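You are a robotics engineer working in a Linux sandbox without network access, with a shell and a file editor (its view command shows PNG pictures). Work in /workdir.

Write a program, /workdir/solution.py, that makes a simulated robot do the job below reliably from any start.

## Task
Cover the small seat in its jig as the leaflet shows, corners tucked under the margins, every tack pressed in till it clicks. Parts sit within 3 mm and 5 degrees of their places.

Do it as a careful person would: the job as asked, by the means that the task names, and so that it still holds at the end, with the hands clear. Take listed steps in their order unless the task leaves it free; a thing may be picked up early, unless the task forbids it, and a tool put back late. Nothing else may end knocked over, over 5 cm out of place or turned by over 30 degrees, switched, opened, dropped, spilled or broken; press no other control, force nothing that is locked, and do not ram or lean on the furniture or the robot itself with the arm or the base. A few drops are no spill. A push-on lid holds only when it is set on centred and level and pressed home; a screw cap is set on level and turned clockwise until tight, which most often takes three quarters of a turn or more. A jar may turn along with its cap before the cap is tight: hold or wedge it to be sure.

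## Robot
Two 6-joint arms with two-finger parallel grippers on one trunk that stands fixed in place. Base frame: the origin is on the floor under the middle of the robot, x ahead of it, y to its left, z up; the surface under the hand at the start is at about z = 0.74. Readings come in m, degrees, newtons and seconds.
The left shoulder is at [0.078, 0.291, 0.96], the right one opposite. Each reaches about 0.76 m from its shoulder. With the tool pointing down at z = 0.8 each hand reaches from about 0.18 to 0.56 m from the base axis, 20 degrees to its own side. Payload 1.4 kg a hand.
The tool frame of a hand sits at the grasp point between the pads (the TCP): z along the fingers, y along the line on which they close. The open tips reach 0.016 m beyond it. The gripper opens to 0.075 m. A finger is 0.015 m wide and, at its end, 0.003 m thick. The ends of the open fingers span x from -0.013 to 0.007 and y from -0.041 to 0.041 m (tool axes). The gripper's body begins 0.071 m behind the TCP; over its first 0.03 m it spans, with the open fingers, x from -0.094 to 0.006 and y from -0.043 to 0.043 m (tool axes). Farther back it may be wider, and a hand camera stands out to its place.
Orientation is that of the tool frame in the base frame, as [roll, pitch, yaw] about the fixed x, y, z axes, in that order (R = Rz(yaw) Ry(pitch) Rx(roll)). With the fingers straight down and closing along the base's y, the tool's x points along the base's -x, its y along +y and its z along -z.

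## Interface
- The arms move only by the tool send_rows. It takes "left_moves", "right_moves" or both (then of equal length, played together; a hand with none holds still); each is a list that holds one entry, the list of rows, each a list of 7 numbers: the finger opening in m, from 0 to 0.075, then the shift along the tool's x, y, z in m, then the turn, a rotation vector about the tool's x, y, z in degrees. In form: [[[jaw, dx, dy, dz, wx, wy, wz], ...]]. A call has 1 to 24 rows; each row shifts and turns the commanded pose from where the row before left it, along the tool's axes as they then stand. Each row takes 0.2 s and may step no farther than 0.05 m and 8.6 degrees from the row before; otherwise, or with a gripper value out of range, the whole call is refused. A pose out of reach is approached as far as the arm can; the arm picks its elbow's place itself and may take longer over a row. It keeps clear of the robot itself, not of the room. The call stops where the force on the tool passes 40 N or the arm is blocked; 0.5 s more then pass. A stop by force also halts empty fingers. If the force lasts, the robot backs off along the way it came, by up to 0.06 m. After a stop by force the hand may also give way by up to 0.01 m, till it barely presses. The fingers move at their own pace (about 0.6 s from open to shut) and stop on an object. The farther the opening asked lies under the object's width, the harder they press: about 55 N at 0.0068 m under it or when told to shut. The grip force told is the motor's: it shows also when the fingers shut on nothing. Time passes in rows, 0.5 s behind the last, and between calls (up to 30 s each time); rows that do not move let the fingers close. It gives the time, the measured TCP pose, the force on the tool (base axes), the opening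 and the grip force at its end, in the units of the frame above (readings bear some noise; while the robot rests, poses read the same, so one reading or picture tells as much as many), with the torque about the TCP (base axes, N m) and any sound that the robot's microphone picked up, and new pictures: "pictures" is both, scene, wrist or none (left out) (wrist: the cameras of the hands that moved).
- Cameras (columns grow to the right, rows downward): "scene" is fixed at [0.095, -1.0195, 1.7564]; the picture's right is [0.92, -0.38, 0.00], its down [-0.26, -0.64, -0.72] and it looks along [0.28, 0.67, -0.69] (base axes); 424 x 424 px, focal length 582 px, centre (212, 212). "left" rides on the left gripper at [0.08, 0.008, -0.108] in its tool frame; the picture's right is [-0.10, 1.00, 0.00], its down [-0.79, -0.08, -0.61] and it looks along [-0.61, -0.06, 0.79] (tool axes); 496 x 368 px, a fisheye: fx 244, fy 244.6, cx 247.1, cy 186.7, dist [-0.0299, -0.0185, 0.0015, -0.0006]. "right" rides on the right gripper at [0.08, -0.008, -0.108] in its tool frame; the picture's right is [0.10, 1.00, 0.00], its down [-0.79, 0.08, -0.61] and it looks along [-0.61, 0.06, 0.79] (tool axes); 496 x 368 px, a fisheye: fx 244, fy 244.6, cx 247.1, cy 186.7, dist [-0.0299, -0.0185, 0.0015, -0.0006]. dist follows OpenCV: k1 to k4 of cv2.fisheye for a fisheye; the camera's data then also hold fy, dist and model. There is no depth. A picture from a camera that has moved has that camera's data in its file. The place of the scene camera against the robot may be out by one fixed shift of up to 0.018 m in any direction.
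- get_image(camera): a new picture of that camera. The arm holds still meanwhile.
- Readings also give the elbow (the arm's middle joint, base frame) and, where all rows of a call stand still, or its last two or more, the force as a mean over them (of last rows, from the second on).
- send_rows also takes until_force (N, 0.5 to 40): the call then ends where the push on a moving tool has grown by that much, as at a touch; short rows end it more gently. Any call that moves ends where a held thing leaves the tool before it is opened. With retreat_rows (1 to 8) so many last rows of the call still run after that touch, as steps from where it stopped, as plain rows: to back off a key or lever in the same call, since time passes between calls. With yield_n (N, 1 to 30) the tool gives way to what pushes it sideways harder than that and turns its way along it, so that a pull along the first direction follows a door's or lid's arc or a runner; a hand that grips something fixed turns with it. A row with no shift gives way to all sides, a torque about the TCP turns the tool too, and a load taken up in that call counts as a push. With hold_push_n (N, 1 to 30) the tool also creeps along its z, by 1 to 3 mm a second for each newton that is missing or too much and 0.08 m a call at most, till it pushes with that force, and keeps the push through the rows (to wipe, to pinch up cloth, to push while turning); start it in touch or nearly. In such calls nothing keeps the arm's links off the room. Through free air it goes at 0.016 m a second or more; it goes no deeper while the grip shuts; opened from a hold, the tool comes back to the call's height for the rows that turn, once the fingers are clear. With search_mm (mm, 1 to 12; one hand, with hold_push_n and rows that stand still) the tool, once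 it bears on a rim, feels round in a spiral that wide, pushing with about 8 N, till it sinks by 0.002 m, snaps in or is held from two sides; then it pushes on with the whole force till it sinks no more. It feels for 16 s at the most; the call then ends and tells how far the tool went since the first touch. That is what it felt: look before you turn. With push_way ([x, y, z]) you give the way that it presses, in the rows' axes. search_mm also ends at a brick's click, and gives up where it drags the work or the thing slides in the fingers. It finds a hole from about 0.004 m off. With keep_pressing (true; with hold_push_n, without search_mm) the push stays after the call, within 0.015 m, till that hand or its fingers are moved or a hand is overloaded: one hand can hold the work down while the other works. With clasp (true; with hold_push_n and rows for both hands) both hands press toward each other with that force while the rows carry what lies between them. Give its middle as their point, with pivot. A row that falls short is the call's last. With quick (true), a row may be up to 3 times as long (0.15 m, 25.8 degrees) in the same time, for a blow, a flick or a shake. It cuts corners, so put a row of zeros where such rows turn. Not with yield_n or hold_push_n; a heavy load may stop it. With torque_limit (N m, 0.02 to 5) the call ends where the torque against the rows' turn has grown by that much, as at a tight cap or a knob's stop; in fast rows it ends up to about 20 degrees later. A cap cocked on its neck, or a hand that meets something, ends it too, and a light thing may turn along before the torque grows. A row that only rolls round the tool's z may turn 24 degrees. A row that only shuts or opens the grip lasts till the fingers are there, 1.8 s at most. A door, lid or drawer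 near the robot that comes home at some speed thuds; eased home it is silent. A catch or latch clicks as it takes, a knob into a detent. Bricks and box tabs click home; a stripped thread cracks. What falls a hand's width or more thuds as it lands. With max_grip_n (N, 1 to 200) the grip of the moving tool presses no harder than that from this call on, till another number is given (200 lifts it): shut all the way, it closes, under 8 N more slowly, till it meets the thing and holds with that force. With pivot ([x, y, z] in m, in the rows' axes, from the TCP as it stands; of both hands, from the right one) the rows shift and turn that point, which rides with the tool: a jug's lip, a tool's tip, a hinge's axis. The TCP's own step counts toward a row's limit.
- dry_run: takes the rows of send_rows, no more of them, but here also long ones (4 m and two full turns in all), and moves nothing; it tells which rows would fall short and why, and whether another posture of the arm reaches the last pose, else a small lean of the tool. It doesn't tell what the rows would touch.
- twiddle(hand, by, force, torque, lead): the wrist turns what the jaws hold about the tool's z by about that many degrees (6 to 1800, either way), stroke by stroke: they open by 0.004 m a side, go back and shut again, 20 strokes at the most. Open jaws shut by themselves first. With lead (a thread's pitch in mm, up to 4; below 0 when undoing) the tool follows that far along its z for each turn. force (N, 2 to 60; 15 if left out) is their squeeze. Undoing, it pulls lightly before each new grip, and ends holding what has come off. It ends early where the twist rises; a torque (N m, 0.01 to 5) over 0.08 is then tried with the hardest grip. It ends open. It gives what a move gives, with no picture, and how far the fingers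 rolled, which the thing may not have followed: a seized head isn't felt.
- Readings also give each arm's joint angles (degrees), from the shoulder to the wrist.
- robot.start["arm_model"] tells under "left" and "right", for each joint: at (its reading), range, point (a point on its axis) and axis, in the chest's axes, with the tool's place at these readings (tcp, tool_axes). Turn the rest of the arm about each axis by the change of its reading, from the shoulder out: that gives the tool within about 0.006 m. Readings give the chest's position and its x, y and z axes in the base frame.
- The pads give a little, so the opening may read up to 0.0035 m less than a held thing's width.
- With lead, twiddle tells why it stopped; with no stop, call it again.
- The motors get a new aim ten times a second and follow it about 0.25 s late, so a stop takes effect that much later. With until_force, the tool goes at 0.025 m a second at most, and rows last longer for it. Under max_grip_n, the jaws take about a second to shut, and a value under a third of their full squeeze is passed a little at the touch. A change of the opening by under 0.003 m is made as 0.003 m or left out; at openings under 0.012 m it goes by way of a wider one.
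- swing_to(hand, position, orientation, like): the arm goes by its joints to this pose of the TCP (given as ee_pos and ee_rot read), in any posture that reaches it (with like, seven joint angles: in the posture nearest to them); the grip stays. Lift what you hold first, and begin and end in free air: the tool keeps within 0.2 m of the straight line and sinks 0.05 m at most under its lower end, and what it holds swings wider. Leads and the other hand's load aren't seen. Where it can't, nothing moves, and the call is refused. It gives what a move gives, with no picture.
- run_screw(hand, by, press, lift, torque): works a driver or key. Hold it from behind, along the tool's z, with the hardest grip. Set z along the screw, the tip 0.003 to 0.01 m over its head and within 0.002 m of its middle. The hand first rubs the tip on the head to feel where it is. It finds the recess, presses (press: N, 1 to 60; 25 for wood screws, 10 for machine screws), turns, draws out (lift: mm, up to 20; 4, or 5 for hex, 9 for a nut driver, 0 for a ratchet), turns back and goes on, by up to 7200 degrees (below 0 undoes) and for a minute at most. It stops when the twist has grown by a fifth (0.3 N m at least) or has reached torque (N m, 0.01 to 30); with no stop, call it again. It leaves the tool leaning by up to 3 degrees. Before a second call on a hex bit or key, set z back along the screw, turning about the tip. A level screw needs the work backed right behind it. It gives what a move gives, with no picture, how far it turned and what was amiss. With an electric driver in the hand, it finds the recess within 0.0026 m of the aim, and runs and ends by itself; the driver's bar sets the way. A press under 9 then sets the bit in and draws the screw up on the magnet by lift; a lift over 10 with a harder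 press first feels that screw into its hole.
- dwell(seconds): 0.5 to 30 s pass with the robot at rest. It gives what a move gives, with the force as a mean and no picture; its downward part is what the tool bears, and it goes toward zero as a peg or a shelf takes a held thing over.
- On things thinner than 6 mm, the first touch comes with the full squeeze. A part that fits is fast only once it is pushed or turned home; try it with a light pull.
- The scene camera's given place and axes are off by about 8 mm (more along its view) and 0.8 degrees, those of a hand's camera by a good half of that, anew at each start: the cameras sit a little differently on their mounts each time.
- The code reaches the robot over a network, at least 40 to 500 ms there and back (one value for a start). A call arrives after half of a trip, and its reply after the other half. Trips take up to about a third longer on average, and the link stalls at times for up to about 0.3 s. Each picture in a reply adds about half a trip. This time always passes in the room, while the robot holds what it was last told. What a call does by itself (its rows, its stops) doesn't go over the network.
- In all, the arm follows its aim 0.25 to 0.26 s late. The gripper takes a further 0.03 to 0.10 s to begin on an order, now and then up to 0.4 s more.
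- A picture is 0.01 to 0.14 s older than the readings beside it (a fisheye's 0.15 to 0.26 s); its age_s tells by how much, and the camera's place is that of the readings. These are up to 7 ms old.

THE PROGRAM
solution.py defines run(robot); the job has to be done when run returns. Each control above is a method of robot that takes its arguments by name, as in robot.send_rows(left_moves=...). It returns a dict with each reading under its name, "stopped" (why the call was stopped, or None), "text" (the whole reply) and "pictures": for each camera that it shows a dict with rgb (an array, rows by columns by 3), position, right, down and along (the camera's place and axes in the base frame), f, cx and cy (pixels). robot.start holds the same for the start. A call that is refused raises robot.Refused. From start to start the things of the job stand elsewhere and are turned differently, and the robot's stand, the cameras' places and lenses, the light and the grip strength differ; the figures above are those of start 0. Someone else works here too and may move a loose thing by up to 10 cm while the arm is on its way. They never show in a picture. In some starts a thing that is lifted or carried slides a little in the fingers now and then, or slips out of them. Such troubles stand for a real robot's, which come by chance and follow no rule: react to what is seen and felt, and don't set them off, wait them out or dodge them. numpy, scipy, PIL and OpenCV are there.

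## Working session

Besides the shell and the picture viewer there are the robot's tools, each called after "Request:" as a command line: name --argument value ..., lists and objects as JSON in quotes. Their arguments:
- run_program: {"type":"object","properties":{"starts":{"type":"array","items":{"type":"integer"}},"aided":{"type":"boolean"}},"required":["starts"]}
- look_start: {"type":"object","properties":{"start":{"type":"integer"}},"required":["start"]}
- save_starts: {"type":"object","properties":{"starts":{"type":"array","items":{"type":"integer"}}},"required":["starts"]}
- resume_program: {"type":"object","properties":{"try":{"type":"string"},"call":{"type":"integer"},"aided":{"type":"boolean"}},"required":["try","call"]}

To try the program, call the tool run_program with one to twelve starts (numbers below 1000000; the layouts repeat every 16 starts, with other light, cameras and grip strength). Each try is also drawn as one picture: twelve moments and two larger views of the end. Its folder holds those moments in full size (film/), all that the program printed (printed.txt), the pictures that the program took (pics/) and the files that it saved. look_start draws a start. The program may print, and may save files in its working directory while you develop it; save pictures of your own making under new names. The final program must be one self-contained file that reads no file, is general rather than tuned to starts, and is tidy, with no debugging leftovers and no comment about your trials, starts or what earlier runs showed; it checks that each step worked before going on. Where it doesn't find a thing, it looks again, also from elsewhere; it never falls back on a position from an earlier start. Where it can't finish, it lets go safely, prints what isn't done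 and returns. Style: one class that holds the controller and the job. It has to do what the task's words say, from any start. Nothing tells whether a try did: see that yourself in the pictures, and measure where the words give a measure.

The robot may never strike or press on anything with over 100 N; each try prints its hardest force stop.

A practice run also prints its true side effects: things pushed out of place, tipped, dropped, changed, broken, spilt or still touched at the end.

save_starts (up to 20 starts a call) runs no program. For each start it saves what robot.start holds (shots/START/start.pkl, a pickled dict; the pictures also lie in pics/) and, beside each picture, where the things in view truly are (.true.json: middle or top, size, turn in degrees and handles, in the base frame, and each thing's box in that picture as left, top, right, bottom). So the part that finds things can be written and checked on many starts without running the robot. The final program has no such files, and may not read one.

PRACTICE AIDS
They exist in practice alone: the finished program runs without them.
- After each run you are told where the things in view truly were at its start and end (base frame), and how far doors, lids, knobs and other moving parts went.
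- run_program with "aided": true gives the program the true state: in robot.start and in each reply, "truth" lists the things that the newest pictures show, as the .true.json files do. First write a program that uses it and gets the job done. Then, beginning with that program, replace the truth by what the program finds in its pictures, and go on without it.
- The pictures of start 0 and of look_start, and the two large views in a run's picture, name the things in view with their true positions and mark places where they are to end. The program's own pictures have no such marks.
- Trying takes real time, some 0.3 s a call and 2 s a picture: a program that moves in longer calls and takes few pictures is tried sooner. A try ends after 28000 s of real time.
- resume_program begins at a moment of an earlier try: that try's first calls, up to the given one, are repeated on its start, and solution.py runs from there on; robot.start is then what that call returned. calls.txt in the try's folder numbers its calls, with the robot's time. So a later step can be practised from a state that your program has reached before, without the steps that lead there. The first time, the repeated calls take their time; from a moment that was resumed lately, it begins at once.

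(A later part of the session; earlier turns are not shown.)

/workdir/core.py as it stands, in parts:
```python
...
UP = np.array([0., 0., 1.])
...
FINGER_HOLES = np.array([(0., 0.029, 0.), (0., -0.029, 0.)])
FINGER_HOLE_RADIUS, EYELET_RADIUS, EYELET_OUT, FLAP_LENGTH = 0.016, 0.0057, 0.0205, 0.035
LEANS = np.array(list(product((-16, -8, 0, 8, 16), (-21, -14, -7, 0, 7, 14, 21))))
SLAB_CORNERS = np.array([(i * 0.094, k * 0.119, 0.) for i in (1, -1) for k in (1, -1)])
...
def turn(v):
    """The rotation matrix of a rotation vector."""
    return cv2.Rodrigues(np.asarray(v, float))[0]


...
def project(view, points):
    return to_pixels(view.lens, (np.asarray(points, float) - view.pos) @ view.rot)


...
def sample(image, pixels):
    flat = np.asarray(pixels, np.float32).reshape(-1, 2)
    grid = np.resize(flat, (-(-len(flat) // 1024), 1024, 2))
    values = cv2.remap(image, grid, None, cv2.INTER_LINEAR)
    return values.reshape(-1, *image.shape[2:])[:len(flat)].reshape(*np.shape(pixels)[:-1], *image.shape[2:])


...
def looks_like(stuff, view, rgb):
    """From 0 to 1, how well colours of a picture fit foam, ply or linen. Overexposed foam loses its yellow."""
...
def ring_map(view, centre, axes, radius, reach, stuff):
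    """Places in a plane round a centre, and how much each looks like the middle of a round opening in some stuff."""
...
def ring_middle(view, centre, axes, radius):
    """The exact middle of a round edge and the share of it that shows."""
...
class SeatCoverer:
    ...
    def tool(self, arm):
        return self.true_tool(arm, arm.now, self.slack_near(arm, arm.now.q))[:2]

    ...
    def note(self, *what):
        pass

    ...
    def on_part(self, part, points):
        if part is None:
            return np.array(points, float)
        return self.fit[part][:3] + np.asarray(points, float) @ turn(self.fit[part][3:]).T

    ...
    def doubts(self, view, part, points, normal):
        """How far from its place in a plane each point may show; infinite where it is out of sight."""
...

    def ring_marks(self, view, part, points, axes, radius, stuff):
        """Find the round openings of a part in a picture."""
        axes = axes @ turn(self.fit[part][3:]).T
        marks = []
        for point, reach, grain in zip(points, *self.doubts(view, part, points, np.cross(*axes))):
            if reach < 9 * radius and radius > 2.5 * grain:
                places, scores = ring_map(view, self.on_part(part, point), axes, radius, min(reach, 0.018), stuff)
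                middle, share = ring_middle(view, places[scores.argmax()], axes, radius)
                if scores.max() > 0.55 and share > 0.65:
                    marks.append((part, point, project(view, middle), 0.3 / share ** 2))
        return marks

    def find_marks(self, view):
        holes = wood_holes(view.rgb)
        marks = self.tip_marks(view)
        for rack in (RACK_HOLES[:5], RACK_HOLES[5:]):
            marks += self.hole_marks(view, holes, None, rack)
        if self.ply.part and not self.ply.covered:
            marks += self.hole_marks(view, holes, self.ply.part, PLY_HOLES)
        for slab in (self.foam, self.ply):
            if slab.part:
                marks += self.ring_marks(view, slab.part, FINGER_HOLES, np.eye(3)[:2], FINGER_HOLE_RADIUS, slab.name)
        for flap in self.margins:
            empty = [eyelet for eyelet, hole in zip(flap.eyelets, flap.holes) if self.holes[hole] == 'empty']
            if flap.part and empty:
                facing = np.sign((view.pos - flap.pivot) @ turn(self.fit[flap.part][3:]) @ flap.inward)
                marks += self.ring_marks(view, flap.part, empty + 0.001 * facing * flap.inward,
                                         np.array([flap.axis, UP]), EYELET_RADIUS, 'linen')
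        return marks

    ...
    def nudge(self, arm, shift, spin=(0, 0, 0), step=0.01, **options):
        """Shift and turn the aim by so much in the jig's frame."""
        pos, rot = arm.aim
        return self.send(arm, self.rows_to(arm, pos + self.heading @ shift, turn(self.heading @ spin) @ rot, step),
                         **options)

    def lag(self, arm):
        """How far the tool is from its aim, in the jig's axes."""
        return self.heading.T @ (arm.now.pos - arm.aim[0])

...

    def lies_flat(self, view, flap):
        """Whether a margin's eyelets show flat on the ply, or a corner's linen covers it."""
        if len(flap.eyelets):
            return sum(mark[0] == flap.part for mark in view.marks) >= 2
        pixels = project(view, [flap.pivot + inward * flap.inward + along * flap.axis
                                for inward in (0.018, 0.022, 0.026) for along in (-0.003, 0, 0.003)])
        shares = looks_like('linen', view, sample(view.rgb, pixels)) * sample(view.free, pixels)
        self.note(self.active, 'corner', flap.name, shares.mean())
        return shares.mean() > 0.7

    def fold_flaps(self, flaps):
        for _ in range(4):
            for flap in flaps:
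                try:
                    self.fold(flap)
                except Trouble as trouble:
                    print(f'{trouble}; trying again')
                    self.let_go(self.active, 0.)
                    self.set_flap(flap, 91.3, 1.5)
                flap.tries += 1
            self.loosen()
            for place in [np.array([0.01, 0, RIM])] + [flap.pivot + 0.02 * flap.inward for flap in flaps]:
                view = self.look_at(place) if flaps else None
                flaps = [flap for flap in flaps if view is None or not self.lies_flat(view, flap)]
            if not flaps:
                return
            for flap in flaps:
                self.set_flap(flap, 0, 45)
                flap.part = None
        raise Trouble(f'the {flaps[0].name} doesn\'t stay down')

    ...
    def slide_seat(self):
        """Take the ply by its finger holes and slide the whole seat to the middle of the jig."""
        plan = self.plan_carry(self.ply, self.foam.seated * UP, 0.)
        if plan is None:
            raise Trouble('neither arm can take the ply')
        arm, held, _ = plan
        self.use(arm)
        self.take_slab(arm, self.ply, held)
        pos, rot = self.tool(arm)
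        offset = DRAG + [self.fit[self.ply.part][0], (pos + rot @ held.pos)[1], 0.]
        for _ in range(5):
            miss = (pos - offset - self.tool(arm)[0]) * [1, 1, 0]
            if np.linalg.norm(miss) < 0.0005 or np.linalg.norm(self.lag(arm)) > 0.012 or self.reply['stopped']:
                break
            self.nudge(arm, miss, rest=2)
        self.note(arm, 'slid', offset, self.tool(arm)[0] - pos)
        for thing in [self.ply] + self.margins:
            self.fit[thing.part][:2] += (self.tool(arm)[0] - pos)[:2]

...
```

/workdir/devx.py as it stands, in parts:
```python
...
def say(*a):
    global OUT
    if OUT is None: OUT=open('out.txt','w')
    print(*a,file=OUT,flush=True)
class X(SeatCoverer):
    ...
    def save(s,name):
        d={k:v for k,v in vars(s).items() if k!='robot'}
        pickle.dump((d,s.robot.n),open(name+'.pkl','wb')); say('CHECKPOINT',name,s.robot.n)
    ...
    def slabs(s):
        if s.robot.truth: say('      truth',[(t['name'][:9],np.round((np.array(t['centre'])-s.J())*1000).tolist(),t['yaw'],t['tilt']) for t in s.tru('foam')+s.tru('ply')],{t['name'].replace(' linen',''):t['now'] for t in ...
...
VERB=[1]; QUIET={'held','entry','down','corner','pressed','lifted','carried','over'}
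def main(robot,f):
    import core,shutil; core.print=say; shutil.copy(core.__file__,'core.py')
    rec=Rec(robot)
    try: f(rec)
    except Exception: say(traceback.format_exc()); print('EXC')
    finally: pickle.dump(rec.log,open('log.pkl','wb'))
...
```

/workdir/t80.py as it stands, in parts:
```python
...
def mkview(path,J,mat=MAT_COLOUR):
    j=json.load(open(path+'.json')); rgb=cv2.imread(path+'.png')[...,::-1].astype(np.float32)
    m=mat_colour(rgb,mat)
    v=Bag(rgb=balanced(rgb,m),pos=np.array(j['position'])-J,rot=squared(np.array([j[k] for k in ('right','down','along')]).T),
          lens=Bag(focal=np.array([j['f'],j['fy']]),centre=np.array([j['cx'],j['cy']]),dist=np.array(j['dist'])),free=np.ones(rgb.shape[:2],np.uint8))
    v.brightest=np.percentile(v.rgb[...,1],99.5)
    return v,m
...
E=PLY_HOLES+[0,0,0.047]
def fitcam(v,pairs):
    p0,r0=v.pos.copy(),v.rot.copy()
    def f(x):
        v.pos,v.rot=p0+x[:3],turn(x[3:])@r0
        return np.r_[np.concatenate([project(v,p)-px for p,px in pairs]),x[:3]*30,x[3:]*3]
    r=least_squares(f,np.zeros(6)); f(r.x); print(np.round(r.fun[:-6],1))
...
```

View /workdir/v/a.png

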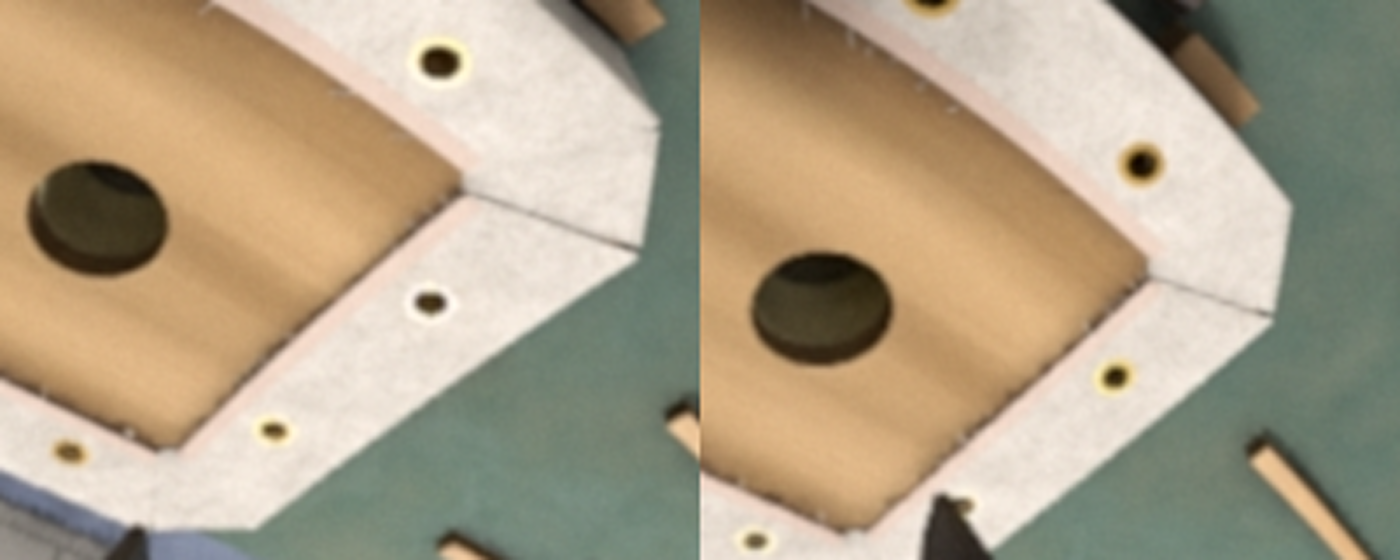

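```bash
cd /workdir && cat > t81.py <<'E'
exec(open('t80.py').read().split("for name,pairs")[0])
for name,pairs in (('214',[((0,-0.029,0.043),(211,75)),((0,0.029,0.043),(274,107)),(E[8],(366,67)),(E[6],(358,128)),(E[0],(145,130)),(E[2],(256,174)),(E[5],(305,17))]),
                   ('235',[((0,-0.029,0.043),(108,33)),((0,0.029,0.043),(168,62)),(E[8],(263,86)),(E[6],(220,122)),(E[0],(61,85)),(E[2],(160,129)),(E[5],(265,17))])):
    if name=='214': pairs=[((0,-0.029,0.043),(211,75)),((0,0.029,0.043),(274,107)),(E[5],(366,67)),(E[8],(358,128)),(E[0],(145,130)),(E[2],(256,174)),(E[4],(305,17))]
    v,m=mkview(f'runs/059_start144/pics/{name}_right',J); print(name,m)
    fitcam(v,[(np.array(p),np.array(px)) for p,px in pairs])
    for i,e in enumerate(E):
        ray=e-v.pos; grain=(ray@ray)/abs(ray[2])/244
        out=f'{i} grain {grain*1000:.2f}'
        for R in (0.0057,0.004,0.0035,0.003):
            pl,sc=ring_map(v,e,np.eye(3)[:2],R,0.005,'linen'); mid,sh=ring_middle(v,pl[sc.argmax()],np.eye(3)[:2],R)
            out+=' | %.2f %.2f '%(sc.max(),sh)+str(np.round((mid-e)[:2]*1000,1))
        print(out)
E
python t81.py
```

```text
214 [102.4928 118.6039 104.8948]
[-0.3  0.   0.5  0.5 -0.2 -0.1  0.2 -0.3 -0.  -0.4 -0.2  0.1  0.   0.1]
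0 grain 1.35 | 0.99 0.98 [-0.1 -0.3] | 0.78 0.98 [-0.1 -0.3] | 0.56 0.98 [-1.  -1.5] | 0.51 0.93 [-1.8 -2.4]
1 grain 1.40 | 0.81 0.95 [ 0.6 -0.6] | 0.58 0.97 [0.2 0.1] | 0.42 0.99 [-0.2  0.5] | 0.34 0.95 [ 1.9 -0.7]
2 grain 1.63 | 0.55 0.43 [-0.4  1.7] | 0.92 0.98 [ 0.6 -0. ] | 0.95 0.99 [0.7 0. ] | 0.95 0.99 [ 0.5 -0. ]
3 grain 0.67 | 0.00 0.00 [-5.7 -5.7] | 0.00 0.00 [-5.5 -5.5] | 0.00 0.00 [-5.3 -5.3] | 0.00 0.00 [-5.3 -5.3]
4 grain 0.72 | 0.97 0.95 [-0.7  0.3] | 0.46 0.88 [-1.6  0.4] | 0.41 0.86 [-1.8  0.6] | 0.38 0.88 [-3.1  0.3]
5 grain 0.95 | 0.97 0.99 [-0.4 -0.2] | 0.50 0.97 [-1.3 -0.1] | 0.44 0.95 [-1.4 -0.5] | 0.39 0.94 [-2.5 -0.9]
6 grain 1.57 | 0.78 0.64 [ 3.7 -2.1] | 0.66 0.77 [ 2.9 -5.1] | 0.64 0.78 [ 2.8 -5. ] | 0.63 0.74 [ 3.  -5.1]
7 grain 1.09 | 1.00 0.99 [-0.5  0. ] | 0.70 0.97 [-0.6 -0.2] | 0.55 0.89 [-0.6 -2.2] | 0.51 0.87 [-0.7 -3.1]
8 grain 1.30 | 0.78 0.92 [-0.3 -0.1] | 0.71 0.98 [-0.1 -0.1] | 0.46 0.99 [ 0.4 -0. ] | 0.37 0.98 [0.8 0.1]
9 grain 0.82 | 0.98 0.86 [-0.7  0.4] | 0.55 0.87 [ 0.3 -0.5] | 0.50 0.88 [ 0.  -1.2] | 0.47 0.84 [-0.5 -2.8]
235 [107.2865 123.6263 109.6349]
[-0.4 -0.   0.1 -0.6  0.1 -0.2 -1.1  0.4  0.5  0.4  0.5 -0.1  0.4  0.1]
0 grain 1.79 | 0.99 0.98 [ 0.4 -1.1] | 1.00 0.97 [ 0.4 -1.1] | 0.96 0.95 [ 0.4 -1.1] | 0.61 0.84 [-0.9 -2.4]
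1 grain 1.65 | 0.99 0.99 [ 0.5 -0.9] | 0.97 0.98 [ 0.4 -1. ] | 0.62 0.97 [ 0.5 -0.4] | 0.55 0.78 [ 1.6 -3. ]
2 grain 1.70 | 0.90 0.95 [ 0.8 -0.9] | 0.59 0.99 [ 0.9 -1. ] | 0.45 0.98 [ 1.5 -1.5] | 0.38 0.80 [ 2.5 -1.8]
3 grain 0.83 | 0.00 0.00 [-5.7 -5.7] | 0.00 0.00 [-5.5 -5.5] | 0.00 0.00 [-5.3 -5.3] | 0.00 0.00 [-5.3 -5.3]
4 grain 0.69 | 0.00 0.00 [-5.7 -5.7] | 0.00 0.00 [-5.5 -5.5] | 0.00 0.00 [-5.3 -5.2] | 0.00 0.00 [-5.3 -5.2]
5 grain 0.74 | 0.56 0.93 [0.2 0. ] | 1.00 0.99 [0.3 0.2] | 1.00 0.99 [0.3 0.2] | 0.95 0.99 [0.2 0.1]
6 grain 1.42 | 0.53 0.59 [ 1.9 -0.6] | 0.93 0.98 [ 1.  -0.4] | 0.95 0.99 [ 1.1 -0.3] | 0.83 1.00 [ 1.  -0.5]
7 grain 1.58 | 0.60 0.81 [ 0.3 -0.6] | 0.66 0.87 [1.2 0.7] | 0.63 0.92 [1.5 0.9] | 0.59 0.95 [1.9 1. ]
8 grain 1.04 | 0.54 0.49 [ 2.2 -0.7] | 0.97 0.99 [0.7 0.2] | 0.99 0.99 [0.7 0. ] | 1.00 0.99 [ 0.6 -0. ]
9 grain 1.20 | 0.00 0.00 [-5.7 -5.7] | 0.00 0.00 [-5.5 -5.5] | 0.00 0.00 [-5.2 -5.3] | 0.00 0.00 [-5.2 -5.3]
```

```bash
cd /workdir && cat runs/059_start145/printed.txt; tail -70 runs/059_start145/calls.txt | awk '{printf "%s:%s ",$1,$2}'; echo; python -c "
import cv2,numpy as np,glob,os
fs=sorted(glob.glob('runs/059_start145/pics/*.png'),key=lambda f:int(os.path.basename(f).split('_')[0]))[-16:]
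ims=[]
for f in fs:
    im=cv2.imread(f)[0:290,68:428].copy(); cv2.putText(im,os.path.basename(f)[:-4],(4,18),0,0.6,(0,255,255),2); ims.append(im)
cv2.imwrite('v/a.png',np.vstack([np.hstack(ims[i:i+4]) for i in range(0,16,4)]))
"
```

```text
a tack isn't where it was; going on
Not done: the seat doesn't sit in the middle of its jig.
634:1594.2 635:1595.8 636:1596.6 637:1602.2 638:1603.1 639:1608.4 640:1609.2 641:1612.2 642:1614.7 643:1617.2 644:1619.7 645:1622.5 646:1624.8 647:1626.1 648:1627.3 649:1628.6 650:1629.8 651:1631.1 652:1632.2 653:1633.6 654:1636.3 655:1637.1 656:1638.9 657:1639.8 658:1641.4 659:1642.3 660:1645.3 661:1646.2 662:1649.2 663:1651.7 664:1654.1 665:1657.0 666:1659.2 667:1660.5 668:1661.7 669:1663.0 670:1664.2 671:1665.5 672:1666.5 673:1668.0 674:1671.1 675:1671.9 676:1673.5 677:1674.4 678:1676.2 679:1677.0 680:1678.6 681:1679.5 682:1682.7 683:1683.6 684:1686.6 685:1689.2 686:1691.7 687:1694.5 688:1697.0 689:1698.3 690:1699.5 691:1700.8 692:1702.0 693:1703.3 694:1704.3 695:1705.8 696:1708.8 697:1709.7 698:1711.5 699:1712.3 700:1713.9 701:1714.8 702:1715.8 703:1721.1 
```

View /workdir/v/a.png

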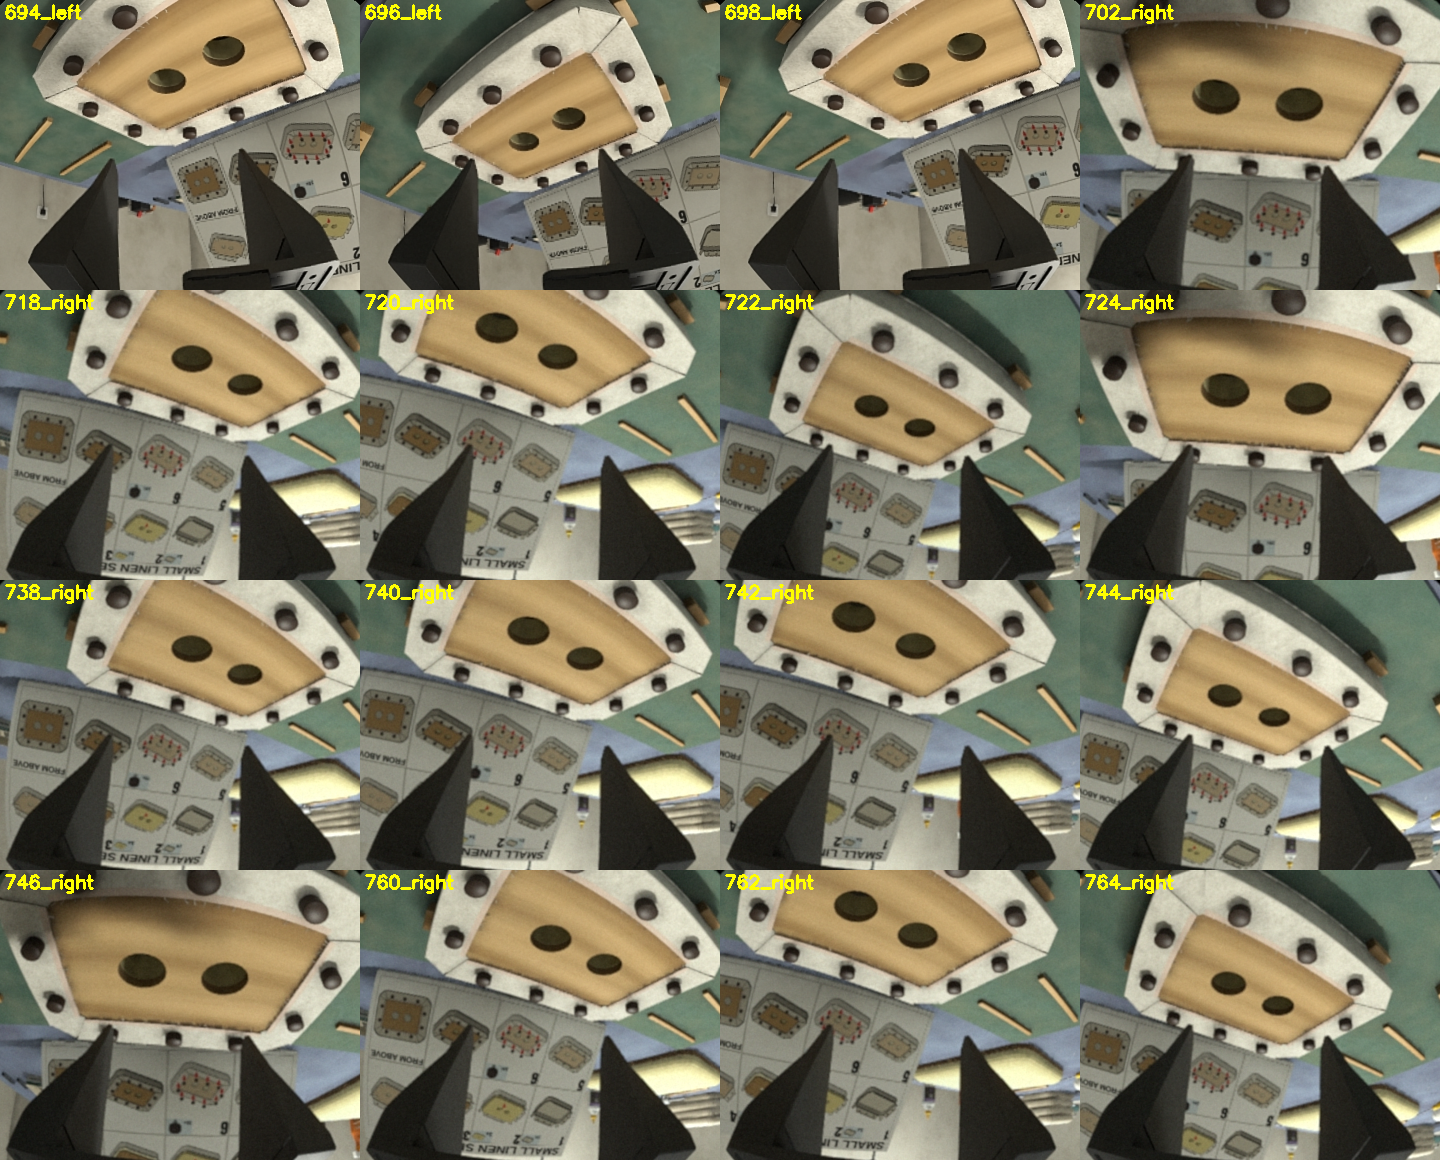

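```bash
cd /workdir && for d in runs/05[0-9]_*; do if [ -f $d/out.txt ]; then echo "== $d"; grep -A1 -E "found|slid" $d/out.txt | tail -12 | grep -vE "^--" | cut -c1-190; fi; done 2>/dev/null | tail -120; cat t77.py
```

```text
== runs/052_start2
#45 l found [ 0.0249  0.3053  0.0379  0.0001 -0.     -0.0013] t 88 p [-31  40 142] w 0.075
      truth [('firm foam', [25.0, 305.0, 23.0], -90.0, 0), ('drilled s', [25.0, -305.0, 13.0], -90.0, 0)] {}
#65 r found [0.0011 0.0007 0.0329 0.0003 0.     0.0038] t 136 p [-35  -9 133] w 0.075
      truth [('firm foam', [2.0, 1.0, 19.0], -90.0, 0), ('drilled s', [25.0, -305.0, 13.0], -90.0, 0)] {}
#65 r found [ 0.0251 -0.3052  0.0171 -0.0014  0.0009 -0.0009] t 136 p [-35  -9 133] w 0.075
      truth [('firm foam', [2.0, 1.0, 19.0], -90.0, 0), ('drilled s', [25.0, -305.0, 13.0], -90.0, 0)] {}
#87 r found [-0.0007 -0.0013  0.0432 -0.0027  0.0016  0.0031] t 183 p [-28 -11 148] w 0.075
      truth [('firm foam', [2.0, 1.0, 19.0], -90.0, 0), ('drilled s', [1.0, -1.0, 38.0], -90.0, 0)] {}
== runs/052_start4
      truth [('firm foam', [8.0, 270.0, 23.0], -90.0, 0), ('drilled s', [25.0, -305.0, 13.0], -90.0, 0)] {}
#84 r found [ 0.0003 -0.0006  0.0539  0.017  -0.2444  0.0048] t 197 p [ -9   6 121] w 0.0751
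      truth [('firm foam', [2.0, -1.0, 41.0], -91.0, 13), ('drilled s', [25.0, -305.0, 13.0], -90.0, 0)] {'back margin': -40.8}
#107 r found [ 0.0017  0.0007  0.0334  0.0002 -0.     -0.0018] t 247 p [ -5   7 120] w 0.0751
      truth [('firm foam', [1.0, 1.0, 19.0], -90.0, 0), ('drilled s', [25.0, -305.0, 13.0], -90.0, 0)] {'back margin': -40.8}
#107 r found [ 0.0251 -0.3051  0.0169 -0.0019  0.0022 -0.0005] t 247 p [ -5   7 120] w 0.0751
      truth [('firm foam', [1.0, 1.0, 19.0], -90.0, 0), ('drilled s', [25.0, -305.0, 13.0], -90.0, 0)] {'back margin': -40.8}
#131 r found [-0.0004 -0.0015  0.0431 -0.0001  0.0009  0.0068] t 307 p [ -4   3 139] w 0.0751
      truth [('firm foam', [0.0, -1.0, 19.0], -90.0, 0), ('drilled s', [0.0, -2.0, 38.0], -90.0, 0)] {'front margin': -49.8, 'back margin': -41.6}
== runs/052_start6
#44 l found [0.025  0.3055 0.0379 0.     0.     0.0015] t 86 p [-30  41 142] w 0.0749
      truth [('firm foam', [25.0, 305.0, 23.0], -90.0, 0), ('drilled s', [25.0, -305.0, 13.0], -90.0, 0)] {}
#64 r found [ 0.001   0.0009  0.0328 -0.0001  0.     -0.0069] t 132 p [-13   5 120] w 0.0749
      truth [('firm foam', [1.0, 0.0, 19.0], -90.0, 0), ('drilled s', [25.0, -305.0, 13.0], -90.0, 0)] {}
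#64 r found [ 0.0252 -0.3051  0.017  -0.0013  0.0013 -0.0006] t 132 p [-13   5 120] w 0.0749
      truth [('firm foam', [1.0, 0.0, 19.0], -90.0, 0), ('drilled s', [25.0, -305.0, 13.0], -90.0, 0)] {}
#83 r found [-0.001   0.0009  0.0435 -0.0007  0.0018 -0.0005] t 177 p [-12   6 130] w 0.0749
      truth [('firm foam', [-1.0, 3.0, 19.0], -90.0, 0), ('drilled s', [-1.0, 2.0, 38.0], -90.0, 0)] {}
== runs/052_start7
#44 l found [ 0.0249  0.3053  0.0378  0.0001 -0.     -0.001 ] t 92 p [-29  39 142] w 0.0751
      truth [('firm foam', [25.0, 305.0, 23.0], -90.0, 0), ('drilled s', [25.0, -305.0, 13.0], -90.0, 0)] {}
#67 r found [ 0.0017 -0.0002  0.0327  0.0001 -0.     -0.0004] t 150 p [  2  10 123] w 0.0751
      truth [('firm foam', [2.0, 1.0, 19.0], -90.0, 0), ('drilled s', [25.0, -305.0, 13.0], -90.0, 0)] {}
#67 r found [ 0.0251 -0.3051  0.0171 -0.0019  0.0014 -0.0007] t 150 p [  2  10 123] w 0.0751
      truth [('firm foam', [2.0, 1.0, 19.0], -90.0, 0), ('drilled s', [25.0, -305.0, 13.0], -90.0, 0)] {}
#88 r found [-0.0003  0.0004  0.0428 -0.0013 -0.0006  0.0081] t 201 p [  1  14 127] w 0.0748
      truth [('firm foam', [-1.0, 2.0, 19.0], -90.0, 0), ('drilled s', [-1.0, 2.0, 38.0], -90.0, 0)] {'front margin': -40.3, 'left margin': -41.8}
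== runs/052_start909
#42 l found [ 0.0254  0.3052  0.038  -0.      0.     -0.0054] t 93 p [-30  42 142] w 0.075
      truth [('firm foam', [25.0, 305.0, 23.0], -90.0, 0), ('drilled s', [25.0, -305.0, 13.0], -90.0, 0)] {}
#64 r found [ 0.0004 -0.0001  0.0334  0.0001 -0.     -0.0094] t 146 p [-40 -10 134] w 0.075
      truth [('firm foam', [0.0, 0.0, 19.0], -91.0, 0), ('drilled s', [25.0, -305.0, 13.0], -90.0, 0)] {'front margin': -60.0}
#64 r found [ 0.025  -0.3051  0.017  -0.0009  0.0011 -0.0006] t 146 p [-40 -10 134] w 0.075
      truth [('firm foam', [0.0, 0.0, 19.0], -91.0, 0), ('drilled s', [25.0, -305.0, 13.0], -90.0, 0)] {'front margin': -60.0}
#87 r found [ 0.0011  0.0002  0.0433 -0.0003  0.0026  0.0017] t 201 p [-28  -7 148] w 0.0747
      truth [('firm foam', [1.0, 1.0, 19.0], -90.0, 0), ('drilled s', [2.0, 1.0, 38.0], -90.0, 0)] {'front margin': -60.0}
== runs/052_start924
      truth [('firm foam', [25.0, 305.0, 23.0], -90.0, 0), ('drilled s', [25.0, -305.0, 13.0], -90.0, 0)] {}
#65 r found [ 0.0045  0.0006  0.0554  0.0443 -0.2945  0.0344] t 139 p [ -6   4 120] w 0.0751
      truth [('firm foam', [7.0, 0.0, 43.0], -89.0, 15), ('drilled s', [25.0, -305.0, 13.0], -90.0, 0)] {'back margin': -47.6}
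#85 r found [ 0.0009 -0.0002  0.0333  0.     -0.     -0.0098] t 179 p [  2  11 116] w 0.0749
      truth [('firm foam', [1.0, -1.0, 19.0], -91.0, 0), ('drilled s', [25.0, -305.0, 13.0], -90.0, 0)] {'back margin': -47.8}
#85 r found [ 0.0251 -0.305   0.017  -0.0014  0.0009  0.0003] t 179 p [  2  11 116] w 0.0749
      truth [('firm foam', [1.0, -1.0, 19.0], -91.0, 0), ('drilled s', [25.0, -305.0, 13.0], -90.0, 0)] {'back margin': -47.8}
#106 r found [ 0.0011  0.0001  0.043   0.0005 -0.0005  0.0014] t 226 p [ -2   5 136] w 0.0749
      truth [('firm foam', [1.0, 1.0, 19.0], -90.0, 0), ('drilled s', [2.0, 1.0, 38.0], -90.0, 0)] {'front margin': -36.4, 'back margin': -51.8}
== runs/052_start925
#42 l found [ 0.0249  0.3052  0.0379 -0.      0.     -0.0013] t 109 p [-31  41 141] w 0.0749
      truth [('firm foam', [25.0, 305.0, 23.0], -90.0, 0), ('drilled s', [25.0, -305.0, 13.0], -90.0, 0)] {}
#65 r found [ 0.0015 -0.0002  0.0327  0.0003 -0.     -0.0034] t 174 p [-39 -10 132] w 0.0749
      truth [('firm foam', [2.0, 1.0, 19.0], -90.0, 0), ('drilled s', [25.0, -305.0, 13.0], -90.0, 0)] {}
#65 r found [ 0.025  -0.3052  0.0171 -0.0012  0.0007 -0.001 ] t 174 p [-39 -10 132] w 0.0749
      truth [('firm foam', [2.0, 1.0, 19.0], -90.0, 0), ('drilled s', [25.0, -305.0, 13.0], -90.0, 0)] {}
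#89 r found [-0.0003 -0.0012  0.0433 -0.0027  0.0002  0.0005] t 240 p [-35 -11 137] w 0.0749
      truth [('firm foam', [2.0, 0.0, 19.0], -90.0, 0), ('drilled s', [1.0, -1.0, 38.0], -90.0, 0)] {'front margin': -39.1, 'right margin': -39.8}
== runs/053_start15
#594 l found [ 0.002   0.0011  0.0432 -0.0009  0.0005  0.0019] t 1388 p [-36 -14 152] w 0.075
      truth [('firm foam', [2.0, 2.0, 19.0], -90.0, 0), ('drilled s', [2.0, 1.0, 38.0], -90.0, 0)] {'front margin': 91.5, 'front right corner': 90.9, 'right margin': 91.5}
#607 r slid [0.0023 0.0011 0.    ] [-0.002   0.0001  0.0023] t 1423 p [-5  1 51] w 0.026
#611 r standing 0 0.9 t 1428 p [  8 -36 138] w 0.075
#615 r found [ 0.0004  0.0011  0.0432 -0.0009  0.0005  0.0018] t 1433 p [-29 -16 130] w 0.075
      truth [('firm foam', [2.0, 2.0, 19.0], -90.0, 0), ('drilled s', [0.0, 1.0, 38.0], -90.0, 0)] {'front margin': 91.5, 'front right corner': 90.9, 'right margin': 91.5}
#615 r found [ 0.0004  0.0011  0.0432 -0.0009  0.0005  0.0018] t 1433 p [-29 -16 130] w 0.075
      truth [('firm foam', [2.0, 2.0, 19.0], -90.0, 0), ('drilled s', [0.0, 1.0, 38.0], -90.0, 0)] {'front margin': 91.5, 'front right corner': 90.9, 'right margin': 91.5}
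== runs/054_start15
#607 r found [ 0.0006  0.0021  0.0432 -0.0009  0.0005  0.0019] t 1431 p [ -3   7 131] w 0.075
      truth [('firm foam', [2.0, 2.0, 19.0], -90.0, 0), ('drilled s', [1.0, 2.0, 38.0], -90.0, 0)] {'front margin': 91.1, 'back margin': 91.2, 'left margin': 91.2}
== runs/055_start15
#609 r found [-0.0002 -0.0006  0.0432 -0.0009  0.0005  0.0019] t 1420 p [ -4   7 130] w 0.0747
      truth [('firm foam', [0.0, 1.0, 19.0], -90.0, 0), ('drilled s', [-1.0, 0.0, 38.0], -90.0, 0)] {'front margin': 91.0, 'back margin': 90.7, 'left margin': 90.7}
== runs/057_start100
      truth [('firm foam', [2.0, -1.0, 19.0], -90.0, 0), ('drilled s', [25.0, -305.0, 13.0], -90.0, 0)] {}
#121 r found [-0.0004 -0.0007  0.043  -0.0022  0.      0.0055] t 282 p [ -4   2 139] w 0.075
      truth [('firm foam', [1.0, -1.0, 19.0], -89.0, 0), ('drilled s', [1.0, -2.0, 38.0], -90.0, 0)] {'front margin': -38.7}
#674 r found [ 0.0019 -0.0008  0.043  -0.0017  0.0013  0.004 ] t 1753 p [-24 -24 127] w 0.075
      truth [('firm foam', [2.0, -1.0, 19.0], -89.0, 0), ('drilled s', [2.0, -1.0, 38.0], -90.0, 0)] {'front margin': 91.2, 'right margin': 91.2, 'front right corner': 90.7}
#683 r slid [ 0.0018 -0.001   0.    ] [-0.0017  0.0006 -0.0002] t 1771 p [-5  0 47] w 0.0281
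#687 r standing 0 0.93 t 1778 p [ 36 -22 131] w 0.075
#689 r found [ 0.0002 -0.0009  0.043  -0.0017  0.0013  0.004 ] t 1780 p [-26 -23 129] w 0.075
      truth [('firm foam', [1.0, -1.0, 19.0], -89.0, 0), ('drilled s', [0.0, -1.0, 38.0], -90.0, 0)] {'front margin': 91.2, 'right margin': 91.2, 'front right corner': 90.7}
== runs/057_start102
      truth [('firm foam', [1.0, 0.0, 19.0], -90.0, 0), ('drilled s', [25.0, -305.0, 13.0], -90.0, 0)] {}
#87 r found [ 0.0014 -0.0001  0.0431 -0.001   0.0027 -0.0003] t 188 p [ -2   5 139] w 0.0749
      truth [('firm foam', [1.0, 2.0, 19.0], -90.0, 0), ('drilled s', [2.0, 1.0, 38.0], -90.0, 0)] {}
#607 l found [ 0.0028  0.0004  0.0431 -0.0005  0.0032  0.0012] t 1468 p [-42  27 127] w 0.0749
      truth [('firm foam', [1.0, 2.0, 19.0], -90.0, 0), ('drilled s', [2.0, 1.0, 38.0], -90.0, 0)] {'front margin': 90.9, 'front left corner': 90.7, 'left margin': 91.2}
#618 l slid [0.0028 0.0004 0.    ] [-0.0024 -0.      0.0001] t 1488 p [-6  0 47] w 0.0288
#622 l standing 0 0.62 t 1493 p [ 10 -18 144] w 0.0749
#624 l found [-0.0001  0.0006  0.0431 -0.0005  0.0032  0.0012] t 1496 p [-44  27 126] w 0.0749
      truth [('firm foam', [0.0, 1.0, 19.0], -90.0, 0), ('drilled s', [-1.0, 1.0, 38.0], -90.0, 0)] {'front margin': 91.2, 'front left corner': 90.7, 'left margin': 91.2}
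== runs/057_start110
      truth [('firm foam', [2.0, -1.0, 19.0], -90.0, 0), ('drilled s', [25.0, -305.0, 13.0], -90.0, 0)] {'back margin': -40.2}
#127 l found [ 0.0018 -0.0002  0.0429  0.0003  0.0019  0.0038] t 284 p [-10  -5 131] w 0.0746
      truth [('firm foam', [2.0, 1.0, 19.0], -90.0, 0), ('drilled s', [2.0, 0.0, 38.0], -90.0, 0)] {'front margin': -41.5, 'back margin': -40.3, 'left margin': -60.0}
#891 r found [0.0025 0.0005 0.0429 0.     0.0001 0.0027] t 2240 p [-41 -25 131] w 0.0749
      truth [('firm foam', [3.0, 0.0, 19.0], -90.0, 0), ('drilled s', [2.0, 0.0, 38.0], -90.0, 0)] {'front margin': 90.9, 'front right corner': 90.7, 'right margin': 91.2}
#902 r slid [0.0025 0.0003 0.    ] [-0.0023 -0.0003 -0.0003] t 2262 p [-5  0 48] w 0.0278
#906 r standing 0 0.85 t 2268 p [ 10 -38 145] w 0.0746
#910 r found [ 0.0005  0.0002  0.0429 -0.      0.0001  0.0027] t 2274 p [-43 -25 132] w 0.0746
      truth [('firm foam', [2.0, 1.0, 19.0], -90.0, 0), ('drilled s', [0.0, 0.0, 38.0], -90.0, 0)] {'front margin': 91.2, 'front right corner': 90.7, 'right margin': 91.2}
== runs/057_start112
      truth [('firm foam', [0.0, 0.0, 19.0], -90.0, 0), ('drilled s', [25.0, -305.0, 13.0], -90.0, 0)] {}
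#107 r found [ 0.0008 -0.0007  0.0429 -0.001   0.0015 -0.0019] t 238 p [ -5   2 144] w 0.075
      truth [('firm foam', [1.0, 1.0, 19.0], -90.0, 0), ('drilled s', [2.0, 0.0, 38.0], -90.0, 0)] {'front margin': -37.9}
#741 r found [ 0.0017  0.0001  0.0431 -0.0009  0.0008 -0.0016] t 1860 p [-35 -20 137] w 0.075
      truth [('firm foam', [2.0, 1.0, 19.0], -90.0, 0), ('drilled s', [2.0, 0.0, 38.0], -90.0, 0)] {'front margin': 91.2, 'front right corner': 90.7, 'right margin': 91.2}
#752 r slid [0.0018 0.0001 0.    ] [-0.0015 -0.0001  0.    ] t 1880 p [-6  0 47] w 0.0284
#756 r standing 0 0.77 t 1885 p [ -1 -39 144] w 0.0744
#760 r found [-0.0003  0.0001  0.0431 -0.0009  0.0008 -0.0015] t 1891 p [-37 -20 137] w 0.0744
      truth [('firm foam', [1.0, 1.0, 19.0], -90.0, 0), ('drilled s', [0.0, 0.0, 38.0], -90.0, 0)] {'front margin': 91.2, 'front right corner': 90.7, 'right margin': 91.2}
import pickle,glob,numpy as np,re,sys
for d in sorted(sum((glob.glob(f'runs/{p}_*') for p in sys.argv[1:]),[])):
    try: L=pickle.load(open(d+'/log.pkl','rb'))
    except Exception: continue
    txt=open(d+'/out.txt').read()
    f0=[t for t in L[0][2]['truth'] if 'foam' in t['name']]
    if not f0: continue
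    J=np.array(f0[0]['centre'][:2])-[0.025,0.305]; J=np.round(J,2)
    F=[(int(m[1]),np.array(m[2].split(),float)) for m in re.finditer(r'#(\d+) \w found \[([^\]]*)\]',txt)]
    seat=[(n,p) for n,p in F if abs(p[0])<0.01 and abs(p[1])<0.01]
    def at(n):
        o={}
        for _,_,r in L[max(n-6,0):n+1]:
            for t in r.get('truth') or []:
                for k in ('foam','ply','sewn'):
                    if k in t['name'] and np.linalg.norm(t['centre'][:2]-J)<0.01: o[k[0]]='%d,%d'%tuple(np.round((t['centre'][:2]-J)*1000))
        return ' '.join(k+v for k,v in o.items())
    fo=[(n,p) for n,p in seat if p[2]<0.0385]; pl=[(n,p) for n,p in seat if 0.041<p[2]<0.047]
    m=re.search(r'CHECKPOINT folded (\d+)',txt)
    print(d[5:],'| foam est',[tuple((p[:2]*1000).round(1).tolist()) for n,p in fo],at(fo[-1][0]) if fo else '','| ply',at(pl[0][0]) if pl else '','| fold',at(int(m[1])) if m else '','| end',at(len(L)-1))
```

```bash
cd /workdir && cp core.py old_core14.py && cp solution.py final_v3.py && python - <<'E'
s=open('core.py').read()
old=s[s.index("    def ring_marks(self"):s.index("    def find_marks(self")]
new='''    def ring_marks(self, view, part, points, axes, radii, stuff):
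        """Find the round openings of a part in a picture by the first of their edges that shows plainly."""
        axes = axes @ turn(self.fit[part][3:]).T
        marks = []
        for point, reach, grain in zip(points, *self.doubts(view, part, points, np.cross(*axes))):
            for radius, least in zip(radii, (0.55, 0.8)) if reach < 9 * radii[0] and radii[0] > 2.5 * grain else ():
                places, scores = ring_map(view, self.on_part(part, point), axes, radius, min(reach, 0.018), stuff)
                middle, share = ring_middle(view, places[scores.argmax()], axes, radius)
                if scores.max() > least and share > 0.65:
                    marks.append((part, point, project(view, middle), 0.3 / share ** 2))
                    break
        return marks

'''
s=s.replace(old,new)
s=s.replace("np.eye(3)[:2], FINGER_HOLE_RADIUS, slab.name)\n        for flap","np.eye(3)[:2], [FINGER_HOLE_RADIUS], slab.name)\n        for flap")
s=s.replace("np.array([flap.axis, UP]), EYELET_RADIUS, 'linen')","np.array([flap.axis, UP]), EYELET_RADII, 'linen')")
s=s.replace("FINGER_HOLE_RADIUS, EYELET_RADIUS, EYELET_OUT, FLAP_LENGTH = 0.016, 0.0057, 0.0205, 0.035\n","FINGER_HOLE_RADIUS, EYELET_OUT, FLAP_LENGTH = 0.016, 0.0205, 0.035\n# An eyelet's brass rim and its bore; where the brass glints as white as the linen, only the bore shows.\nEYELET_RADII = (0.0057, 0.0035)\n")
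old=s[s.index("    def lies_flat(self"):s.index("    def fold_flaps(self")]
new='''    def lies_flat(self, view, flap):
        """Whether a flap's eyelets show flat on the ply. Corners and refolded margins go by the linen covering it."""
        if len(flap.eyelets) and sum(mark[0] == flap.part for mark in view.marks) >= 2:
            return True
        if len(flap.eyelets) and flap.tries < 2:
            return False
        grid = product((0.027, 0.03), (-0.045, 0.015, 0.045)) if len(flap.eyelets) else product(
            (0.018, 0.022, 0.026), (-0.003, 0, 0.003))
        pixels = project(view, flap.pivot + np.array(list(grid)) @ [flap.inward, flap.axis])
        shares = looks_like('linen', view, sample(view.rgb, pixels)) * sample(view.free, pixels)
        self.note(self.active, 'corner', flap.name, shares.mean())
        return shares.mean() > 0.7

'''
print(old)
open('core.py','w').write(s)
open('lies_new.txt','w').write(new)
E
grep -n "EYELET_RADI" core.py; cat >> t81.py <<'E'
print('linen share')
for name in ('214',):
  pass
for inw in (0.012,0.016,0.024,0.027,0.029,0.031,0.033,0.036):
    pts=np.array([(a,0.1215-inw,0.046) for a in (-0.045,-0.015,0,0.015,0.045)])
    print(inw,looks_like('linen',v,sample(v.rgb,project(v,pts))).round(2))
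E
python t81.py | tail -9
```

```text
    def lies_flat(self, view, flap):
        """Whether a margin's eyelets show flat on the ply, or a corner's linen covers it."""
        if len(flap.eyelets):
            return sum(mark[0] == flap.part for mark in view.marks) >= 2
        pixels = project(view, [flap.pivot + inward * flap.inward + along * flap.axis
                                for inward in (0.018, 0.022, 0.026) for along in (-0.003, 0, 0.003)])
        shares = looks_like('linen', view, sample(view.rgb, pixels)) * sample(view.free, pixels)
        self.note(self.active, 'corner', flap.name, shares.mean())
        return shares.mean() > 0.7


23:EYELET_RADII = (0.0057, 0.0035)
753:                                         np.array([flap.axis, UP]), EYELET_RADII, 'linen')
linen share
0.012 [1. 1. 1. 1. 1.]
0.016 [1. 1. 1. 1. 1.]
0.024 [1. 1. 1. 1. 1.]
0.027 [1. 1. 1. 1. 1.]
0.029 [1. 1. 1. 1. 1.]
0.031 [1. 1. 1. 1. 1.]
0.033 [1. 1. 1. 1. 1.]
0.036 [1. 1. 1. 1. 1.]
```

```bash
cd /workdir && python - <<'E'
s=open('core.py').read()
old=s[s.index("    def lies_flat(self"):s.index("    def fold_flaps(self")]
new='''    def lies_flat(self, view, flap):
        """Whether a flap's linen covers the ply; a margin that is folded only once has to show its eyelets there."""
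        if len(flap.eyelets) and sum(mark[0] == flap.part for mark in view.marks) >= 2:
            return True
        pixels = project(view, [flap.pivot + inward * flap.inward + along * flap.half * flap.axis
                                for inward in (0.018, 0.022, 0.026) for along in (-0.3, -0.15, 0.15, 0.3)])
        shares = looks_like('linen', view, sample(view.rgb, pixels)) * sample(view.free, pixels)
        self.note(self.active, 'corner', flap.name, shares.mean())
        return shares.mean() > 0.7 and (flap.tries > 1 or not len(flap.eyelets))

'''
s=s.replace(old,new)
s=s.replace("""            self.nudge(arm, miss, rest=2)
""","""            self.nudge(arm, miss, rest=2)
            self.note(arm, 'nudged', np.round(miss * 1000, 1), np.round((self.tool(arm)[0] - pos) * 1000, 1), np.round(self.lag(arm) * 1000, 1), self.reply[arm.side + '_contact_force'])
""")
open('core.py','w').write(s)
E
cat > dev_full.py <<'E'
import sys; sys.path.insert(0,'/workdir')
from devx import *
import time
class Y(X):
    def prepare(s): X.prepare(s); s.slabs(); s.save('folded')
    def centre_seat(s): s.save('tacked'); X.centre_seat(s)
def job(r):
    s=Y(r); VERB[0]=0
    try: s.run()
    finally: say(s.holes,'cpu',round(time.process_time()),'t',s.reply['time_s']); s.save('end')
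def run(robot): main(robot,job)
E
cp dev_full.py solution.py; cat dev_c.py; cat o.sh
```

```text
import sys; sys.path.insert(0,'/workdir')
from devx import *
import glob
def job(r):
    s=X.load(r,'/workdir/runs/051_start15/end.pkl'); VERB[0]=0
    J=s.J()[:2]
    def tr(tag):
        T=[t['centre'][:2] for t in r.truth if 'tack' in t['name']]
        say(tag,'tool',((s.tool(arm)[0]-pos)*1000).round(1),'lag',(s.lag(arm)*1000).round(1),'w',arm.width,[(t['name'][:4],((np.array(t['centre'][:2])-J)*1000).round().tolist()) for t in r.truth if any(k in t['name'] for k in ('foam','ply','sewn'))],((np.mean(T,0)-J)*1000).round(1),len(T))
    s.loosen(); s.look_at(RIM*UP)
    arm,held,_=s.plan_carry(s.ply,s.foam.seated*UP,0.); s.use(arm); s.take_slab(arm,s.ply,held)
    pos,rot=s.tool(arm); offset=np.array([s.fit[s.ply.part][0],(pos+rot@held.pos)[1],0.]); say(offset); tr('grip')
    for i in range(6):
        s.nudge(arm,(pos-1.3*offset-s.tool(arm)[0])*[1,1,0],rest=2,pictures='wrist'); tr(i)
    s.let_go(arm,0.053); s.loosen(); s.look_at(RIM*UP); tr('end'); s.note(s.active,'found',s.fit[s.ply.part])
def run(robot): main(robot,job)
#!/bin/bash
# show out.txt of a run
for d in runs/$1*; do echo "== $d"; cat $d/out.txt | grep -v '^  File\|^    [a-z~^]\|^Trace\|^ *[~^]*$' | sed 's/drilled s/ply/; s/firm foam/foam/; s/\.0,/,/g; s/\.0\]/]/g; s/  */ /g' | cut -c1-${2:-200} | sed -n "${3:-1,400}p"; done
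```

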